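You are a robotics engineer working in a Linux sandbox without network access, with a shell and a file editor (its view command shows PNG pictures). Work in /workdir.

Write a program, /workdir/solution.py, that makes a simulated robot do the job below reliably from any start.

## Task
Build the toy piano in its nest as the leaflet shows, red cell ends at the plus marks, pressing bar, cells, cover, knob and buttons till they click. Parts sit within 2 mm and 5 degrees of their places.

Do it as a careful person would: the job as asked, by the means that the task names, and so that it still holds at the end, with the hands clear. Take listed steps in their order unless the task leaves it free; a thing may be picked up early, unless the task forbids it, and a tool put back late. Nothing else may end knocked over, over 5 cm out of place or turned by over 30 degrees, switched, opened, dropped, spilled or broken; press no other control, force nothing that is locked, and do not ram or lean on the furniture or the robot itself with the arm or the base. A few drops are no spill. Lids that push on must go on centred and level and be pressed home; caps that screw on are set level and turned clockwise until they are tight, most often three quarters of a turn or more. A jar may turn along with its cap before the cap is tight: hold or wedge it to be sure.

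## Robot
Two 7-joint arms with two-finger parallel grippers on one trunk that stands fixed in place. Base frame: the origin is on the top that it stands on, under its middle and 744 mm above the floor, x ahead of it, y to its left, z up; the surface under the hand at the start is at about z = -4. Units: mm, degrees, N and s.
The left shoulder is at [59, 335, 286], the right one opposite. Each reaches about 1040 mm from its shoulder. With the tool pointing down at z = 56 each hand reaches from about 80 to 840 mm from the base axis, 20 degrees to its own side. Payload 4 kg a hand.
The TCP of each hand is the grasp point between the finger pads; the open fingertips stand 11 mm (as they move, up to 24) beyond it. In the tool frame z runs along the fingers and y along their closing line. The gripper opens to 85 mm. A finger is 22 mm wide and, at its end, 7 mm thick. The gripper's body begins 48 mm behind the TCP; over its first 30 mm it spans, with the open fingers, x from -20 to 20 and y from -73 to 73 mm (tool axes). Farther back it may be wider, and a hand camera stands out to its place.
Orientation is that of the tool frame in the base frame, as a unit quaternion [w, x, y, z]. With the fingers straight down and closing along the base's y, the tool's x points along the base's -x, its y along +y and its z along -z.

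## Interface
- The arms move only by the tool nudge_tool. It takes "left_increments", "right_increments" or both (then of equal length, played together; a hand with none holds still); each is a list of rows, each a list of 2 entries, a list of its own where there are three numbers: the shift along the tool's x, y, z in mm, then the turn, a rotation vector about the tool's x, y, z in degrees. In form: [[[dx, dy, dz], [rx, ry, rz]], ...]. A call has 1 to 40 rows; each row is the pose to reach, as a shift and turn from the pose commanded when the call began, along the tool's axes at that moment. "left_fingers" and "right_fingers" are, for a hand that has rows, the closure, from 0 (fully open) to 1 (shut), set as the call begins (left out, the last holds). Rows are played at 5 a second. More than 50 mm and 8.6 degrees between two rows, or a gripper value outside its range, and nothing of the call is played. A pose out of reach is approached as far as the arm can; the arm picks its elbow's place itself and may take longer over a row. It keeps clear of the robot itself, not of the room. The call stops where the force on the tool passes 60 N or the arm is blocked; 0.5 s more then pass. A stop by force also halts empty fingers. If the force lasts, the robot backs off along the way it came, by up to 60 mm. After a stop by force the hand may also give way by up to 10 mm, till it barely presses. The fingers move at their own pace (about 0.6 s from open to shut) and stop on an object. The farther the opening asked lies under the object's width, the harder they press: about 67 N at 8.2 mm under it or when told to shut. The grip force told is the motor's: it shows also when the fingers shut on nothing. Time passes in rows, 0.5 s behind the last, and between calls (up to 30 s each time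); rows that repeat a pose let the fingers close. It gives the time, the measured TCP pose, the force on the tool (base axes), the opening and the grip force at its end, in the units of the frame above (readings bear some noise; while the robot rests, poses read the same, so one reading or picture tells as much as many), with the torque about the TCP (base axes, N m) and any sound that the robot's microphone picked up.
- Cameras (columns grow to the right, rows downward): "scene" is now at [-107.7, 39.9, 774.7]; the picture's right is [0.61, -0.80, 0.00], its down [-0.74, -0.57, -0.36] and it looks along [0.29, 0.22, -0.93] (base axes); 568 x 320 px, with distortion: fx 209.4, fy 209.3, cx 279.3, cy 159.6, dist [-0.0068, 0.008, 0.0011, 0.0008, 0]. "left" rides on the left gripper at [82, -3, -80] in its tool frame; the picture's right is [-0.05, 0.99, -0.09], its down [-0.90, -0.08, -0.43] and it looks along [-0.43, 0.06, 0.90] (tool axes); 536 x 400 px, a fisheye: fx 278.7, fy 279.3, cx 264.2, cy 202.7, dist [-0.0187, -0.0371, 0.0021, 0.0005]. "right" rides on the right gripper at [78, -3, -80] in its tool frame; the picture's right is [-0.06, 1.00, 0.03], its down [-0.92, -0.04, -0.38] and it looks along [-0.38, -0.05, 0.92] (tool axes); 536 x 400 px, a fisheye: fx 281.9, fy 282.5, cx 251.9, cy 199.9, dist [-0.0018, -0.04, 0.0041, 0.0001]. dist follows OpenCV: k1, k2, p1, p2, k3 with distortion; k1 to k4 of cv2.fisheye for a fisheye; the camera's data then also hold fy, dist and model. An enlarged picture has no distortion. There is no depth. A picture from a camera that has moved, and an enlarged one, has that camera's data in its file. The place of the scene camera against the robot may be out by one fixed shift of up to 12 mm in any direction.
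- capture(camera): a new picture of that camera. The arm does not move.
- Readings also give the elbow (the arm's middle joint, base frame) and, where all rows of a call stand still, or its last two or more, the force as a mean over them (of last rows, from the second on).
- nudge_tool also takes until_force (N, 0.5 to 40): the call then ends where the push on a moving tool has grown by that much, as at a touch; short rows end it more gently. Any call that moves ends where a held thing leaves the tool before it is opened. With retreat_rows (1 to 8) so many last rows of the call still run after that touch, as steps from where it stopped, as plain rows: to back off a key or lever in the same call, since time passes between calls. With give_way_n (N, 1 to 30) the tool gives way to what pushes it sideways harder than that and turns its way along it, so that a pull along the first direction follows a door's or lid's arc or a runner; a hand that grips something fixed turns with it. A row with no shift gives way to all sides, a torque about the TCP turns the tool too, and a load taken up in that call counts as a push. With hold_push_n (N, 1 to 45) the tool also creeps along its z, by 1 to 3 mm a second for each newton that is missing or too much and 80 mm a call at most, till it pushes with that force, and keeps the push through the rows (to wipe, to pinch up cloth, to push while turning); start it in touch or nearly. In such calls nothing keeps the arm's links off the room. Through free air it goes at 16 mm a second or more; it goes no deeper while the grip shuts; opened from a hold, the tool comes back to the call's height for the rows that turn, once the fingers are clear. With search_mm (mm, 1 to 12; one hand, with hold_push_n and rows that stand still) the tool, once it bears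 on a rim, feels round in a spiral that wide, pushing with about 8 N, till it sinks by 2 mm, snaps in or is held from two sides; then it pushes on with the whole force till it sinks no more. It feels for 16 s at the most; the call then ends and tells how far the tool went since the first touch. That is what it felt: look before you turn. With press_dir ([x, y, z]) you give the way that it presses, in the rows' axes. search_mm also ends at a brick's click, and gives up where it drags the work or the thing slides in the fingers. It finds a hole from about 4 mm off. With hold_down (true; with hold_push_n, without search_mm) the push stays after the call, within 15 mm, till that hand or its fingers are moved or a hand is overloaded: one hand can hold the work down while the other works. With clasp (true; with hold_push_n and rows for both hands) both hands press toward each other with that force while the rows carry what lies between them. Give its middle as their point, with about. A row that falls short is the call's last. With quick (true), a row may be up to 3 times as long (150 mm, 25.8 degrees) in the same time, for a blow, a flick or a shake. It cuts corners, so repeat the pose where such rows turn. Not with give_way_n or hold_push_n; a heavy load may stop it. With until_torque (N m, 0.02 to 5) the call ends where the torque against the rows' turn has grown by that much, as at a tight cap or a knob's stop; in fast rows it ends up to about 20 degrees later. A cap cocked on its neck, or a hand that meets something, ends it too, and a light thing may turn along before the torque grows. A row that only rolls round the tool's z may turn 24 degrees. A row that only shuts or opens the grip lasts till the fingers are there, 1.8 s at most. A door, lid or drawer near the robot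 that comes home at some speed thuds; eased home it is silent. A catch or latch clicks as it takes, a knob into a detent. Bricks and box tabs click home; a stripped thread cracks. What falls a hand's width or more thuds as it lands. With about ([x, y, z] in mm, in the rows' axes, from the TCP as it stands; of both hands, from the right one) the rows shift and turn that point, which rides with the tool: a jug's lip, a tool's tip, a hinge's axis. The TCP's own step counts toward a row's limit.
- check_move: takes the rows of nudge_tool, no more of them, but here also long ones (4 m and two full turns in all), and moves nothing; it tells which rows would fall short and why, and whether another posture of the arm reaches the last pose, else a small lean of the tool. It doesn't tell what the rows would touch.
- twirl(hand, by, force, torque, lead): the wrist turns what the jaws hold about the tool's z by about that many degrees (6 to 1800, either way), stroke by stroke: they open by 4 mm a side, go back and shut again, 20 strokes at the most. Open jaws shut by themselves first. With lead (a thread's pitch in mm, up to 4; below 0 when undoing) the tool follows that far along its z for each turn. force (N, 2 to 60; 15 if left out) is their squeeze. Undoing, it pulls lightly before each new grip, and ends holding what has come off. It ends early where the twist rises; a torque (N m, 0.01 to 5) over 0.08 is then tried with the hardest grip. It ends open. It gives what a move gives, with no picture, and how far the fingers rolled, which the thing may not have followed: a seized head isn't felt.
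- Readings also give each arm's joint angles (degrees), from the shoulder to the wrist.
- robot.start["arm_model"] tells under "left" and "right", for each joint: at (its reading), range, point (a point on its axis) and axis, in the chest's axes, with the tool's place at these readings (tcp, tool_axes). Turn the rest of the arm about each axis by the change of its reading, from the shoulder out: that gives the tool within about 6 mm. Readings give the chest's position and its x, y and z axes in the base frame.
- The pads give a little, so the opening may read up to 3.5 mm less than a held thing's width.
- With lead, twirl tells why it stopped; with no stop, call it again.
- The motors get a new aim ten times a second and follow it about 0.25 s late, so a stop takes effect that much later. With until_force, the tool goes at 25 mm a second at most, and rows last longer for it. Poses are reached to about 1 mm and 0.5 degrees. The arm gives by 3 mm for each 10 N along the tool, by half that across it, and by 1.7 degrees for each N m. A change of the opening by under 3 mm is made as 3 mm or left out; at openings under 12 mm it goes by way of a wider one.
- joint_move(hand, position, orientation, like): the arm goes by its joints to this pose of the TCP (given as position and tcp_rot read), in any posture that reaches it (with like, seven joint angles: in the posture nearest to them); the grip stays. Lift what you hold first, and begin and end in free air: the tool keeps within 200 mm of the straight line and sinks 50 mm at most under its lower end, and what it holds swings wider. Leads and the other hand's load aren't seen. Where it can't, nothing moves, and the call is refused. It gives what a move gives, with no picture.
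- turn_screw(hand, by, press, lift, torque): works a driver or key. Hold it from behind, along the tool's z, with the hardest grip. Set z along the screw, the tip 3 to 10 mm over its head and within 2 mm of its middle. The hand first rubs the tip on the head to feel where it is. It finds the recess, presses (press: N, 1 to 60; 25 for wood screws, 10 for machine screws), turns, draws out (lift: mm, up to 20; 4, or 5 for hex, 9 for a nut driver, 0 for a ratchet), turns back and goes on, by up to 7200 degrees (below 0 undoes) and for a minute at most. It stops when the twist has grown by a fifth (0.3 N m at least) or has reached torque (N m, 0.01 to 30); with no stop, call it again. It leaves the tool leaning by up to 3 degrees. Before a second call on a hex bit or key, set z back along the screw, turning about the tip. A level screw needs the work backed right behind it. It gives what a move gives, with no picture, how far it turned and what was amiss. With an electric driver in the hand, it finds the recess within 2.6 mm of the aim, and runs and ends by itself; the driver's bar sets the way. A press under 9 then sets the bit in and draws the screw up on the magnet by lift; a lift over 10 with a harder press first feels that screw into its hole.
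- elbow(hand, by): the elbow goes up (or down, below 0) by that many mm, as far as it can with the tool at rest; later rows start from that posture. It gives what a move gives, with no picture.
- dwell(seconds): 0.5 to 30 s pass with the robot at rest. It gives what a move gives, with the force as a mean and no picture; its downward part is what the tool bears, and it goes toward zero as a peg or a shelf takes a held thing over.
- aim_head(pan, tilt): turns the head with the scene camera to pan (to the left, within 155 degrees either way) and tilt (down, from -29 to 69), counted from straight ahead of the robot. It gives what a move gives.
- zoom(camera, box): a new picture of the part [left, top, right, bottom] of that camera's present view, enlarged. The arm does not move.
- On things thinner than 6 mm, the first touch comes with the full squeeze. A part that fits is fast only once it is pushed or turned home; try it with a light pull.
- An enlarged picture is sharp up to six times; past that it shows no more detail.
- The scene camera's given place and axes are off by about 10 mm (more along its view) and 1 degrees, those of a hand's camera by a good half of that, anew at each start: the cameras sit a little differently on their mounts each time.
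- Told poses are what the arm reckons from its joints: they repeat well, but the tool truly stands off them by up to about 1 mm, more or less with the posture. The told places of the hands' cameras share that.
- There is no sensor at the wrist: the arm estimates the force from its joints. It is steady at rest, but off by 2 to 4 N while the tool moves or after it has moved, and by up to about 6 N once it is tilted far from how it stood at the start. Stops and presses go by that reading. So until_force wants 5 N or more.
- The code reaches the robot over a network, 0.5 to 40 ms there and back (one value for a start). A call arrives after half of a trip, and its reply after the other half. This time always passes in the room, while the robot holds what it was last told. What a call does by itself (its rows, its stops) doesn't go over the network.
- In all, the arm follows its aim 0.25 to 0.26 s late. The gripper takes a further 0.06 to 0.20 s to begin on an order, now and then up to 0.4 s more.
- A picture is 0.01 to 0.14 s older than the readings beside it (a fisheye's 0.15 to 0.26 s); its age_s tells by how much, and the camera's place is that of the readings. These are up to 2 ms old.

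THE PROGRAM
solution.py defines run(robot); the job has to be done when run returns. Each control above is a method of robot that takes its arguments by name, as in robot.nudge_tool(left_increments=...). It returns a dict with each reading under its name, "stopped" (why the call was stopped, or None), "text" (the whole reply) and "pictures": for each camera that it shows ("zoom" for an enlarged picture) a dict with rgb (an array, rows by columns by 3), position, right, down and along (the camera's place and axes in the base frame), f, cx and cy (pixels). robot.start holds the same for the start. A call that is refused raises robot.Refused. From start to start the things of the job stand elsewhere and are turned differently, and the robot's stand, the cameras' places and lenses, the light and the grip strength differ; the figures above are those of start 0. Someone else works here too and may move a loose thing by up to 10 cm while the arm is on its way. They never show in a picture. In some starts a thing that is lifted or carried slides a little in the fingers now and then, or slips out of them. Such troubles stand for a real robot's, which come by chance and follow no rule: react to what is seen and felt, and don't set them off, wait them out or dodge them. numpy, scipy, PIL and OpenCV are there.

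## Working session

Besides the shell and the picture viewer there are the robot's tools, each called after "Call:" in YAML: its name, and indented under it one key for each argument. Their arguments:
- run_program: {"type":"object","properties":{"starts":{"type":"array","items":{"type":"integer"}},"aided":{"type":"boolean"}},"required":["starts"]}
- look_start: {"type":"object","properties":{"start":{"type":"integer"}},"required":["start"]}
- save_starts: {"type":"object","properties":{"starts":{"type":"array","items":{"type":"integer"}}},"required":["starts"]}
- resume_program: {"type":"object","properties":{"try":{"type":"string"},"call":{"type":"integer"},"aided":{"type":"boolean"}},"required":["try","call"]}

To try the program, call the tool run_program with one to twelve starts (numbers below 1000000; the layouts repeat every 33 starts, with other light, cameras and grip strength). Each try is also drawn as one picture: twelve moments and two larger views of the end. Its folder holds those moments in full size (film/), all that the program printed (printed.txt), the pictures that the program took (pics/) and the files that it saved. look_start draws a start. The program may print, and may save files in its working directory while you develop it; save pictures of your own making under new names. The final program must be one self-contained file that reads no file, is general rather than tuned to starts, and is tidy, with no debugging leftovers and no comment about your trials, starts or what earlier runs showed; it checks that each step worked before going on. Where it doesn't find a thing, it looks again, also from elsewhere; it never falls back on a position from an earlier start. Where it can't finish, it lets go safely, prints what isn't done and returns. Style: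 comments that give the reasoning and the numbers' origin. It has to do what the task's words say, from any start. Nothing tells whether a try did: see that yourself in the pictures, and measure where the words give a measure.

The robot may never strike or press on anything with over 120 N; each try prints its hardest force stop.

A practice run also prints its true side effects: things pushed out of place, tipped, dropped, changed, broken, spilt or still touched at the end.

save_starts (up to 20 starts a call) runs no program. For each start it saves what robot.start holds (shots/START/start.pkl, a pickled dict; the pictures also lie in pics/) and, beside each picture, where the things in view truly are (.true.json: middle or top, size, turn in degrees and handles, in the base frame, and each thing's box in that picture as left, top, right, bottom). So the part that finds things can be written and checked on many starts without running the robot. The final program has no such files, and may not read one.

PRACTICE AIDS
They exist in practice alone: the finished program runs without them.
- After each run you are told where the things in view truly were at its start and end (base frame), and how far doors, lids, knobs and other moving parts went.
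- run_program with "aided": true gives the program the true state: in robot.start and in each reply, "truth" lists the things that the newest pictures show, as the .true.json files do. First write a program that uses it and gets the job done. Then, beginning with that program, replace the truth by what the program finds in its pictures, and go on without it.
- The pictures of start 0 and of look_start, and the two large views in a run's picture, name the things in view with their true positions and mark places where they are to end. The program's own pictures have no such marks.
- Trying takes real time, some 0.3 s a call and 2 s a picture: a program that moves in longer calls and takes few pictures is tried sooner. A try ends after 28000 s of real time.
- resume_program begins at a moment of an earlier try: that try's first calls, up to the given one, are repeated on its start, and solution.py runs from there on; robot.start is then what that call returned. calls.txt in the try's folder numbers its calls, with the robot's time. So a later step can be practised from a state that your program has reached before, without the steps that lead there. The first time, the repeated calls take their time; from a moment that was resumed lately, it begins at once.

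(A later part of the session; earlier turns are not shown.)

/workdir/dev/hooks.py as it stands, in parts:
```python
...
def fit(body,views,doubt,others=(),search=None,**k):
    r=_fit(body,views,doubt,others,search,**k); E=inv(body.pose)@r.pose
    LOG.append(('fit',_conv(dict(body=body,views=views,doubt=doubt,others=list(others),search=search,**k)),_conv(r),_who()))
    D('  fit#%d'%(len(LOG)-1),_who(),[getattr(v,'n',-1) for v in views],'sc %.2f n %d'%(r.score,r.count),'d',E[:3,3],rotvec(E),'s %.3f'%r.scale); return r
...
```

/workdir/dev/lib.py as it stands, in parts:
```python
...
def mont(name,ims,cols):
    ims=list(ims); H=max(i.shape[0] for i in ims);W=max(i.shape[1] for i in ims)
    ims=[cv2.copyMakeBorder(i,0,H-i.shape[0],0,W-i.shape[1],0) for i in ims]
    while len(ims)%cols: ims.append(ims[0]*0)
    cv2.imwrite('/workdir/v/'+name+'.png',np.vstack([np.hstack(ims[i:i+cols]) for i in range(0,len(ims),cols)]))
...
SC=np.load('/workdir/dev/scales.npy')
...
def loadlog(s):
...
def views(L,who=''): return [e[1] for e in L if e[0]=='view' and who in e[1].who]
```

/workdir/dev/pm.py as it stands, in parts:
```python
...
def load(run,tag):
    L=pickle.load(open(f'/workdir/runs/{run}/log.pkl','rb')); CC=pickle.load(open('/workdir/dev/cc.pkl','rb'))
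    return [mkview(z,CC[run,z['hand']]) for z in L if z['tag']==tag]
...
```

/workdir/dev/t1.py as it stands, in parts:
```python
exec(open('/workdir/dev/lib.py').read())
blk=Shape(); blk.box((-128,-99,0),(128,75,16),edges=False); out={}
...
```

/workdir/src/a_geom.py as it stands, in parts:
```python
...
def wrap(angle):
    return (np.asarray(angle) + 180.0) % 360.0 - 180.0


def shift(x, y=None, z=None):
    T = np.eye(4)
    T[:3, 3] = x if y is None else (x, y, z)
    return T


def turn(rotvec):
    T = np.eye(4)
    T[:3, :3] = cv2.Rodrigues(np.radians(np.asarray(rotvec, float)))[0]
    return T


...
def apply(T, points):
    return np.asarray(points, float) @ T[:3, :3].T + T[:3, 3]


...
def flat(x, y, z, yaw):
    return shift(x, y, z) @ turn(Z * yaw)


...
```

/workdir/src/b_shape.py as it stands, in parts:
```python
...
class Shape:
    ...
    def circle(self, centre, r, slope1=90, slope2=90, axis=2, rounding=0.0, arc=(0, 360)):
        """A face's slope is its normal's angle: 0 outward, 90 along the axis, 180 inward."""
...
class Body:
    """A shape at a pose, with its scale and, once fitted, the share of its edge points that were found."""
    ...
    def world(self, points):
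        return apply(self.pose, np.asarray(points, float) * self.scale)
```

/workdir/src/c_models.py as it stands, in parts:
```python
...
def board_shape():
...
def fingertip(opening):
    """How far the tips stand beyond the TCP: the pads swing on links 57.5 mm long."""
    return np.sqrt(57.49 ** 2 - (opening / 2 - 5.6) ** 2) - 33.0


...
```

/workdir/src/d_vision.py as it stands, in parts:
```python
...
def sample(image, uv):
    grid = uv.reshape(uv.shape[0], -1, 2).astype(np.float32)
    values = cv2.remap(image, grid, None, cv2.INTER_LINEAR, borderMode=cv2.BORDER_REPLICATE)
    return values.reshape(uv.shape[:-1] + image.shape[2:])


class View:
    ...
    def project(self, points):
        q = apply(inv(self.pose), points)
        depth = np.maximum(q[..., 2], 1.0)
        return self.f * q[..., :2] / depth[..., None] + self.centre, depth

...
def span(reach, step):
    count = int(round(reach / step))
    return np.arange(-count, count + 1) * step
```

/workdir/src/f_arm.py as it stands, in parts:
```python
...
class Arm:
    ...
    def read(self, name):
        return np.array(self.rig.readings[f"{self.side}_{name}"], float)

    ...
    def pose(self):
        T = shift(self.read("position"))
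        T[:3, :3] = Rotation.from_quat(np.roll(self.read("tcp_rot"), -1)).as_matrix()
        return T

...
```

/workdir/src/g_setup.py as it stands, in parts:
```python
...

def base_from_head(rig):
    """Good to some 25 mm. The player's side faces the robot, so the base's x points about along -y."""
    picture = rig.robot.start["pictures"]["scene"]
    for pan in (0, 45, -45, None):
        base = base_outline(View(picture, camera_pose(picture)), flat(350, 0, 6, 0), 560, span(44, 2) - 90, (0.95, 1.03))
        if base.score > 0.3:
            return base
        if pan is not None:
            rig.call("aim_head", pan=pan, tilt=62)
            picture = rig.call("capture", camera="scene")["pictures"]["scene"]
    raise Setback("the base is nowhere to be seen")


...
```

View /workdir/v/a.png

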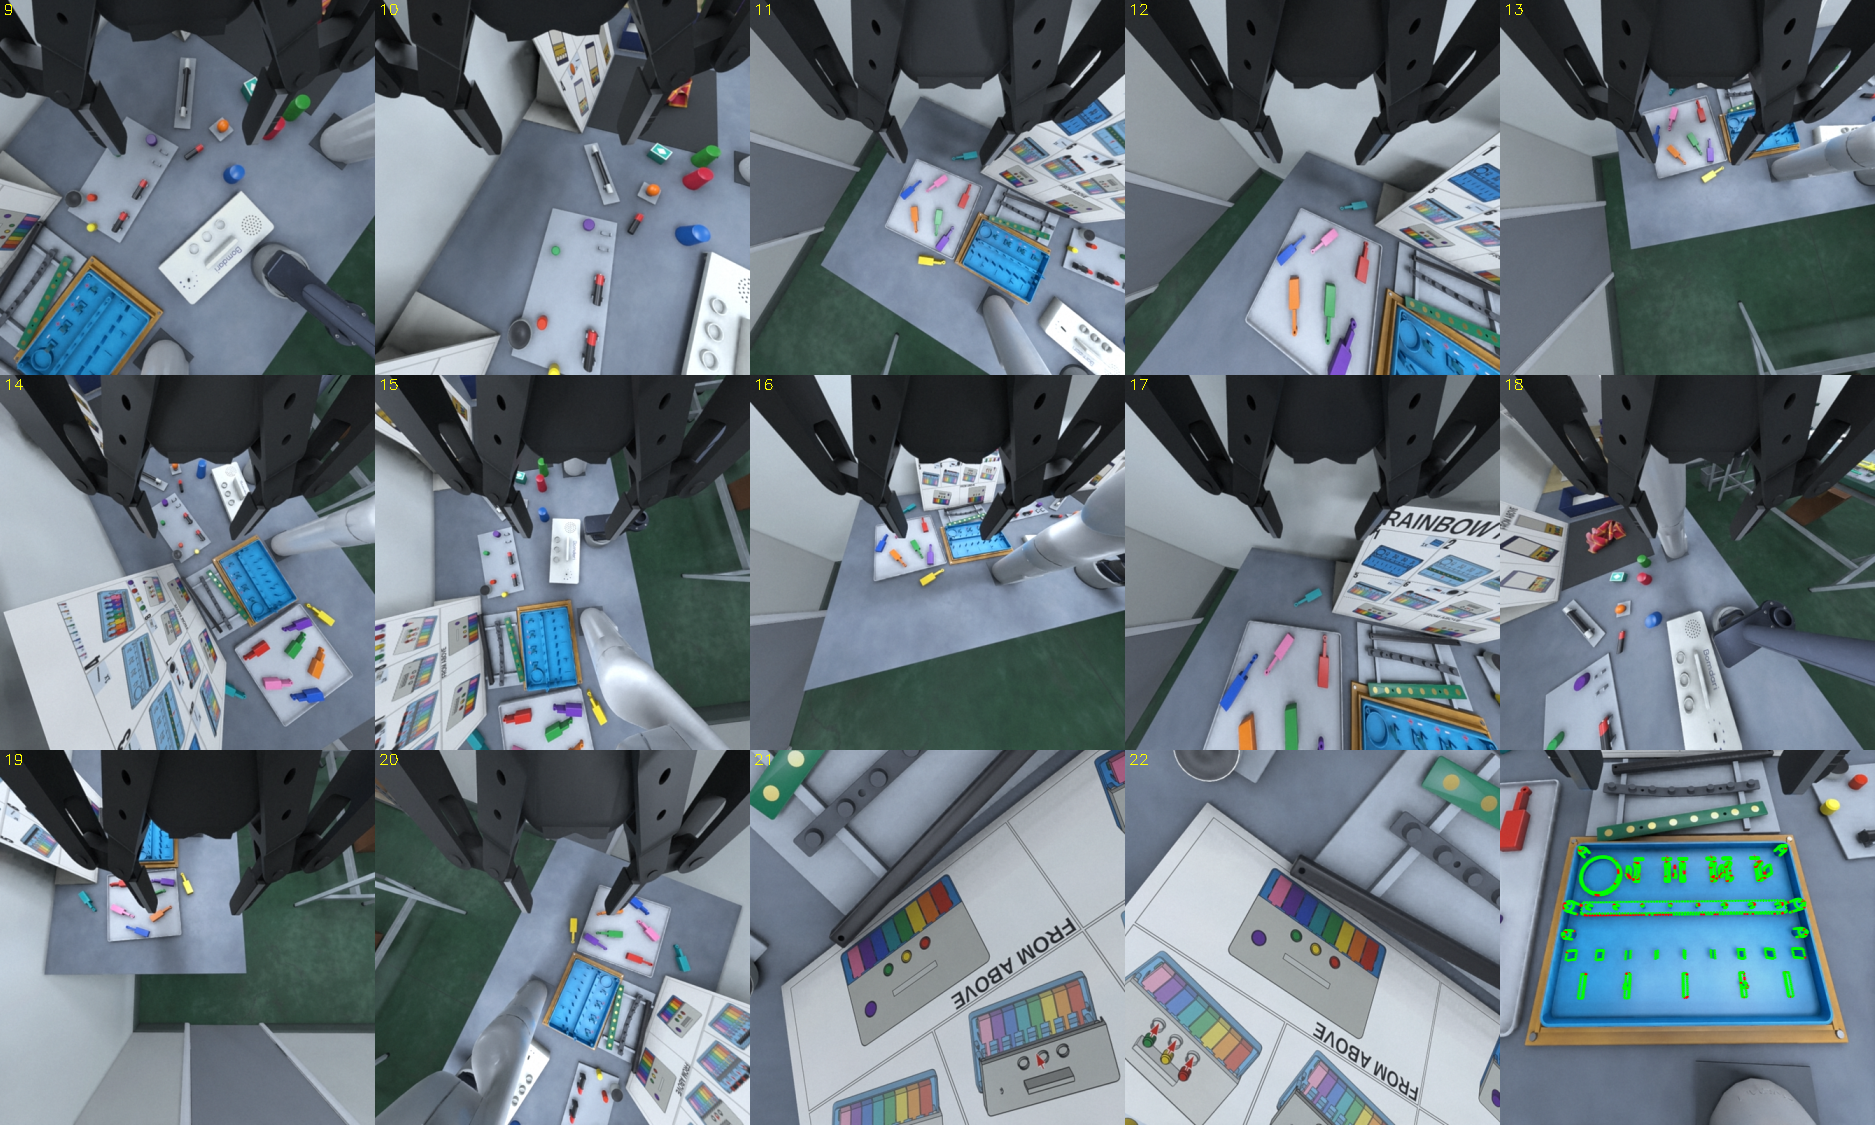

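```bash
cd /workdir && cat > /tmp/a.py <<'E'
exec(open('/workdir/dev/lib.py').read())
for s in (24,16,1):
    L=loadlog(s); V=views(L); 
    tr={t['name']:t for e in L if e[0]=='view' for t in e[2]}
    t=tr['contact board']; print(t)
    for e in L:
        if e[0]=='fit' and 'base_from' in e[3]: b=e[2]; v=e[1]['views'][0]; print(v.n,v.eye,b.pose[:3,3],'%.3f'%b.scale,'at true scale',v.eye+(b.pose[:3,3]-v.eye)*SC[s]/b.scale)
    B=fit(Body(board_shape(),flat(*t['centre'],t['yaw'])@shift(0,0,-.8),SC[s]),V[:3]+V[5:7],[2,2,2,1,1,1,.03],search=[span(2,.5),span(2,.5),span(2,.5),0,0,span(.5,.25),span(.03,.005)]); print(B.score,B.count,B.scale,B.pose[:3,3])
E
python /tmp/a.py
```

```text
{'name': 'contact board', 'centre': [358.0, 399.0, 14.0], 'size': [226.0, 22.0, 2.0], 'yaw': 103.0, 'tilt': 0, 'foot_top_z': [13.0, 15.0]}
0 [205.4 401.  258.8] [244.53 395.83   6.  ] 1.034 at true scale [244.16 395.88   8.39]
1 [385.  354.8 223.8] [241.55 397.98   6.  ] 1.040 at true scale [243.78 397.3    9.38]
2 [231.6 267.4 224. ] [245.76 401.73   6.  ] 1.041 at true scale [245.52 399.49   9.64]
5 [260.5 262.6 228.5] [250.33 406.77   9.8 ] 1.032 at true scale [250.41 405.65  11.49]
6 [246.2 388.7 267.4] [243.65 406.03   9.8 ] 1.014 at true scale [243.62 406.21   7.23]
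0.6114336757481018 2239 1.0249282373379274 [358.66 399.46  12.43]
{'name': 'contact board', 'centre': [336.0, 426.0, 9.0], 'size': [215.0, 21.0, 2.0], 'yaw': -85.0, 'tilt': 0, 'foot_top_z': [8.0, 10.0]}
0 [247.9 424.8 251.4] [221.9  396.99   6.  ] 0.942 at true scale [221.67 396.75   3.88]
1 [199.1 264.6 223.2] [219.55 395.38   6.  ] 0.942 at true scale [219.73 396.53   4.09]
2 [ 72.4 486.3 223.9] [218.61 399.76   6.  ] 0.938 at true scale [220.39 398.71   3.36]
5 [235.6 261.6 222. ] [227.11 398.71   4.44] 0.972 at true scale [227.3  395.57   9.41]
6 [221.1 387.4 261.9] [224.53 402.35   4.44] 0.973 at true scale [224.45 402.    10.5 ]
0.5796434732604946 1739 0.9540620155768993 [336.89 427.18   5.22]
{'name': 'contact board', 'centre': [422.0, -24.0, 12.0], 'size': [226.0, 22.0, 2.0], 'yaw': 100.0, 'tilt': 0, 'foot_top_z': [11.0, 12.0]}
0 [384.5 -62.5 250.7] [303.64 -52.12   6.  ] 1.056 at true scale [307.95 -52.67  19.05]
1 [207.2  51.1 222.6] [319.7  -63.96   6.  ] 1.065 at true scale [312.76 -56.86  19.35]
2 [299.5 -40.1 263.3] [320.4  -53.33   6.  ] 1.046 at true scale [319.49 -52.75  17.28]
5 [325.   79.2 224.6] [314.26 -51.89   6.87] 0.981 at true scale [314.05 -54.37   2.76]
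6 [ 174.6 -102.5  225. ] [310.48 -54.68   6.87] 0.980 at true scale [313.21 -53.72   2.48]
0.42681962025316456 2528 0.9938624007569286 [423.84 -22.35   6.97]
```

```bash
cd /workdir && cat > /tmp/a.py <<'E'
exec(open('/workdir/dev/lib.py').read())
for s in (24,57,90):
    T=json.load(open(f'/workdir/shots/{s}/pics/000_scene.true.json'))['things']; print(s,[(t['centre'],t['size']) for t in T if t['name'] in('contact board','piano cover')])
T=json.load(open(f'/workdir/runs/009_start24/pics/000_scene.true.json'))['things'] if glob.glob('/workdir/runs/009_start24/pics/000_scene.true.json') else []; print([(t['centre'],t['size']) for t in T][:1])
L=loadlog(24); V=views(L); 
tr={t['name']:t for e in L if e[0]=='view' for t in e[2]}; print([(t['name'],t['size']) for t in tr.values()])
t=tr['contact board']
B=fit(Body(board_shape(),flat(*t['centre'],t['yaw'])@shift(0,0,-.8),1.012),V[9:],[2,2,2,1,1,1,.03],search=[span(2,.5),span(2,.5),span(2,.5),0,0,span(.5,.25),span(.03,.005)]); print(B.score,B.count,B.scale,B.pose[:3,3])
E
python /tmp/a.py
```

```text
24 [([391.0, -198.0, 13.0], [231.0, 23.0, 2.0]), ([94.0, -524.0, 23.0], [262.0, 115.0, 48.0])]
57 [([391.0, -198.0, 13.0], [231.0, 23.0, 2.0]), ([94.0, -524.0, 23.0], [262.0, 115.0, 48.0])]
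90 [([391.0, -198.0, 13.0], [231.0, 23.0, 2.0]), ([94.0, -524.0, 23.0], [262.0, 115.0, 48.0])]
[]
[('contact board', [226.0, 22.0, 2.0]), ('dome strip', [220.0, 16.0, 9.0]), ('red piano key', [26.0, 101.0, 14.0]), ('orange piano key', [26.0, 101.0, 14.0]), ('yellow piano key', [26.0, 101.0, 14.0]), ('green piano key', [26.0, 101.0, 14.0]), ('teal piano key', [26.0, 101.0, 14.0]), ('blue piano key', [26.0, 101.0, 14.0]), ('purple piano key', [26.0, 101.0, 14.0]), ('pink piano key', [26.0, 101.0, 14.0]), ('large speaker', [40.0, 39.0, 13.0]), ('key bar', [244.0, 14.0, 8.0]), ('dry cell', [50.0, 14.0, 14.0]), ('piano cover', [256.0, 112.0, 47.0])]
0.8423236514522822 4338 0.9991241429129001 [357.96 399.05  13.4 ]
```

```bash
cd /workdir; cat > /tmp/a.py <<'E'
exec(open('/workdir/dev/lib.py').read())
from scipy.optimize import minimize
ims=[]
for s in (24,16,1):
    L=loadlog(s); V=views(L); B=[e[1] for e in L if e[0]=='base'][0]
    x,y=np.meshgrid(np.arange(20,190,.7),np.arange(130,10,-.7)); P=np.dstack([x,y,0*x])
    def T(p): return B.pose@shift(0,p[0],-10.6)@turn(Z*p[2])@turn(X*(90-p[1]))
    def cost(p):
        a,b=[sample(v.smooth,v.project(apply(T(p),P))[0]).mean(2) for v in V[-2:]]
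        a-=cv2.GaussianBlur(a,(0,0),6); b-=cv2.GaussianBlur(b,(0,0),6); return -np.sum(a*b)/np.sqrt(np.sum(a*a)*np.sum(b*b))
    y0=min(np.arange(210,275,1.),key=lambda y:cost([y,30,0])); o=minimize(cost,[y0,30,0.1],method='Powell'); print(s,B.scale,o.x,o.fun)
    x,y=np.meshgrid(np.arange(-30,240,.3),np.arange(130,-10,-.3))
    for v in V[-1:]:
        im=sample(v.rgb,v.project(apply(T(o.x),np.dstack([x,y,0*x])))[0])[:,:,::-1].copy()
        for X_ in range(0,241,10):
            for Y_ in range(0,121,10): cv2.circle(im,(int((X_+30)/.3),int((130-Y_)/.3)),2 if X_%50==0==Y_%50 else 0,(0,0,255),-1)
        ims.append(im)
    if s==24:
        x,y=np.meshgrid(np.arange(-330,330,.8),np.arange(360,-10,-.8)); v=V[14]
        big=sample(v.rgb,v.project(apply(T(o.x),np.dstack([x,y,0*x])))[0])[:,:,::-1].copy()
        for X_ in range(-250,251,50):
            for Y_ in range(0,351,50): cv2.circle(big,(int((X_+330)/.8),int((360-Y_)/.8)),2,(0,0,255),-1)
mont('a',ims+[big],2)
E
python /tmp/a.py
```

```text
24 0.9987167313878929 [235.3   30.03  -0.09] -0.95825857
16 0.954159414254806 [242.85  29.95   0.35] -0.6944853
1 1.002359967270745 [245.6   29.9    0.69] -0.8766857
```

View /workdir/v/a.png

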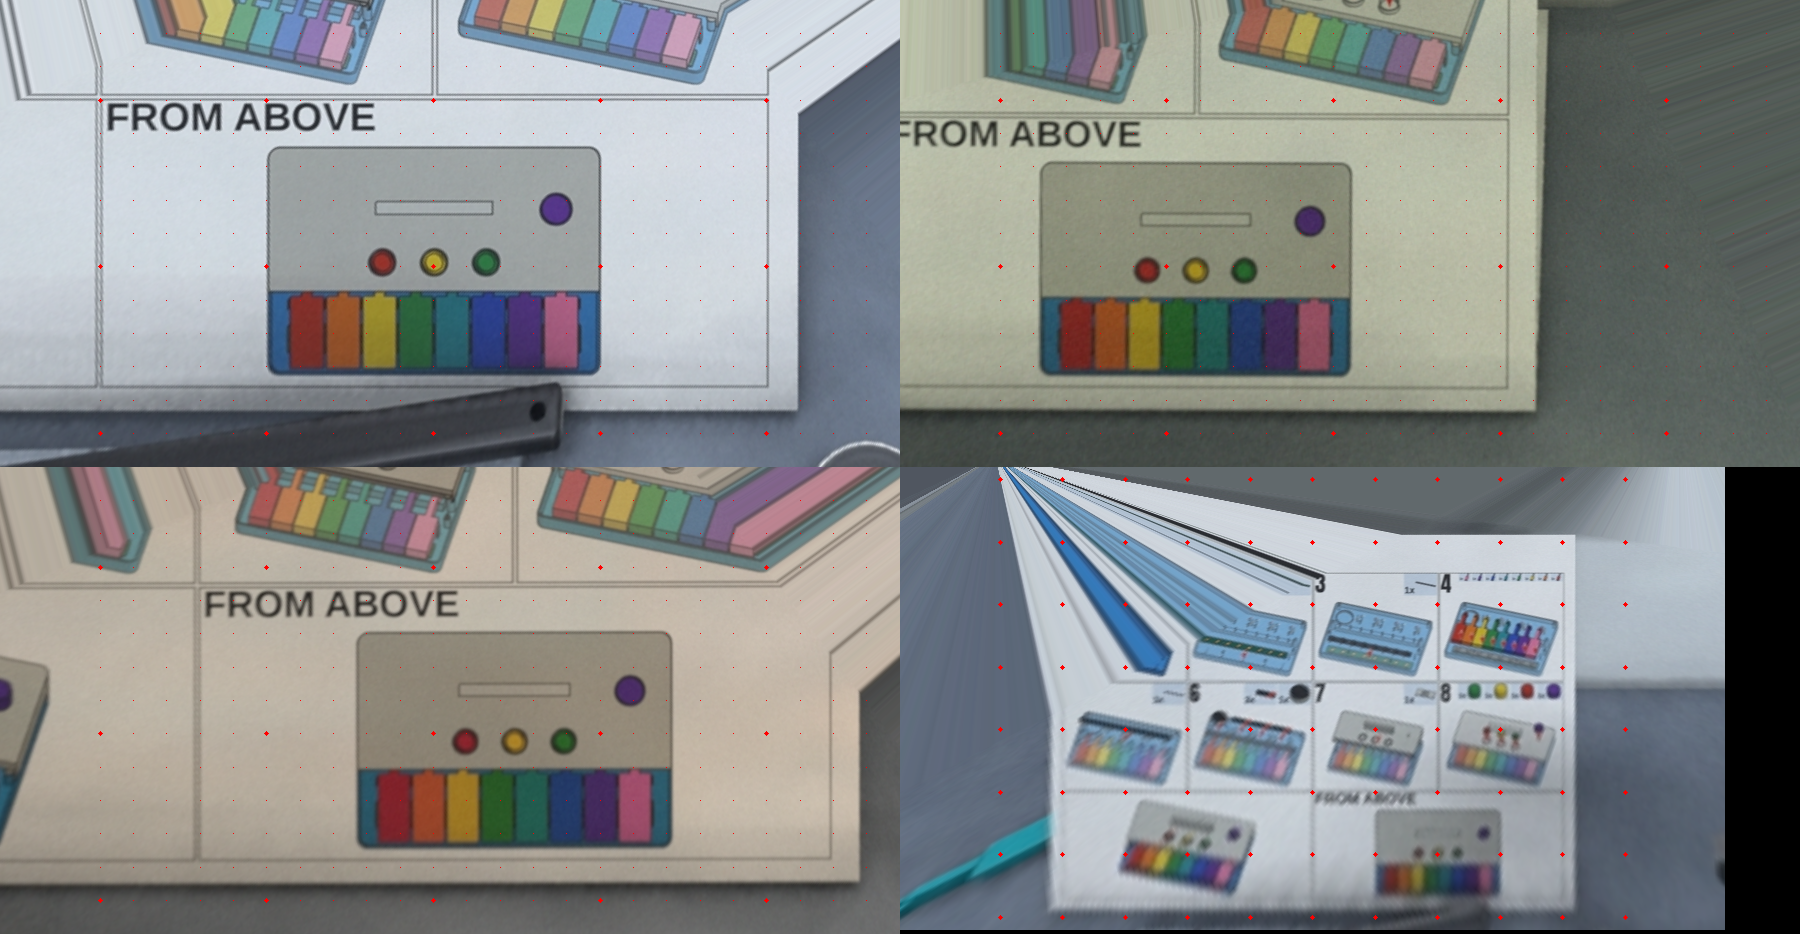

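```bash
cd /workdir && cat > /tmp/a.py <<'E'
exec(open('/workdir/dev/lib.py').read())
import os,collections
H=collections.defaultdict(list)
for s in os.listdir('shots'):
    if not s.isdigit(): continue
    c=pickle.load(open(f'shots/{s}/start.pkl','rb'))['pictures']
    for cam in c:
        f=f'shots/{s}/pics/000_{cam}.true.json'
        if not os.path.exists(f): continue
        im=c[cam]['rgb'].astype(np.float32); px=im.reshape(-1,3); ok=(px.min(1)>50)&(px.max(1)<245)&(px.min(1)>.65*px.max(1)); grey=np.median(px[ok]/px[ok].mean(1,keepdims=True),0)
        hsv=cv2.cvtColor(im/grey.astype(np.float32),cv2.COLOR_RGB2HSV)
        for t in json.load(open(f))['things']:
            if 'piano key' in t['name']:
                l,tp,r,b=t['box']; x,y=(l+r)//2,(tp+b)//2
                p=hsv[max(0,y-3):y+4,max(0,x-3):x+4].reshape(-1,3); p=p[np.argsort(-p[:,1]*p[:,2])[:10]]
                if len(p)==10 and p[:,1].min()>.2 and np.ptp(wrap(p[:,0]-p[0,0]))<12: H[t['name']].append(np.median(np.c_[(p[:,0]+15)%360-15,p[:,1:]],0))
for k,v in H.items(): v=np.array(v); print(k,len(v),'h',np.percentile(v[:,0],[0,5,50,95,100]).round(),'s',np.percentile(v[:,1],[0,5,50,95]),'v',np.percentile(v[:,2],[0,50,100]).round())
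E
python /tmp/a.py
```

```text
Traceback (most recent call last):
  File "/tmp/a.py", line 14, in <module>
    l,tp,r,b=t['box']; x,y=(l+r)//2,(tp+b)//2
             ~^^^^^^^
KeyError: 'box'
```

```bash
cd /workdir && sed -i "s/if 'piano key' in t\['name'\]:/if 'piano key' in t['name'] and 'box' in t:/" /tmp/a.py; python /tmp/a.py
```

```text
red piano key 117 h [-12.  -8.   3. 199. 268.] s [0.49 0.6  0.77 0.89] v [122. 196. 279.]
orange piano key 117 h [ -8.  19.  26.  68. 336.] s [0.36 0.53 0.79 0.9 ] v [ 92. 226. 281.]
yellow piano key 112 h [ 29.  44.  50.  59. 188.] s [0.3  0.51 0.8  0.92] v [ 89. 232. 284.]
green piano key 123 h [ 25. 118. 129. 177. 201.] s [0.32 0.51 0.62 0.73] v [ 78. 152. 228.]
teal piano key 116 h [ -0.  49. 181. 193. 195.] s [0.31 0.48 0.73 0.85] v [ 75. 169. 263.]
blue piano key 114 h [  1. 215. 221. 228. 230.] s [0.48 0.62 0.74 0.84] v [ 96. 183. 247.]
purple piano key 117 h [  0. 167. 268. 274. 331.] s [0.38 0.48 0.61 0.7 ] v [ 86. 164. 278.]
pink piano key 120 h [-14. 120. 332. 341. 343.] s [0.28 0.34 0.43 0.65] v [123. 224. 281.]
```

```bash
cd /workdir && cat > /tmp/a.py <<'E'
exec(open('/workdir/dev/lib.py').read())
L=loadlog(24); ims=[]
F=[e for e in L if e[0]=='fit' and e[3].startswith('calibrate')]
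e=F[3]; v=e[1]['views'][0]; G=e[2]; o=2*G.shape.boxes[4][0][1]; tip=fingertip(o)
y,z=np.meshgrid(np.arange(-5,30,.08),np.arange(55,-5,-.08))
im=sample(v.rgb,v.project(G.world(np.dstack([0*y+7.5,o/2+y,tip-z])))[0])[:,:,::-1].copy(); im=np.clip(im*2.2,0,255).astype(np.uint8)
for Y_ in range(0,30,5):
    for Z_ in range(0,55,5): cv2.circle(im,(int((Y_+5)/.08),int((55-Z_)/.08)),2,(0,0,255),-1)
ims.append(im)
V=views(L); B=[e for e in L if e[0]=='fit'][0][2]; v=V[0]
x,y=np.meshgrid(np.arange(-170,170,.36),np.arange(130,-140,-.36))
im=sample(v.rgb,v.project(B.world(np.dstack([x,y,0*x])))[0])[:,:,::-1].copy()
for X_ in range(-160,170,10):
    for Y_ in range(-130,130,10): cv2.circle(im,(int((X_+170)/.36),int((130-Y_)/.36)),2 if X_%50==0==Y_%50 else 0,(0,0,255),-1)
cv2.imwrite('v/a.png',np.hstack([ims[0],im]))
E
python /tmp/a.py
```

```text
(no output)
```

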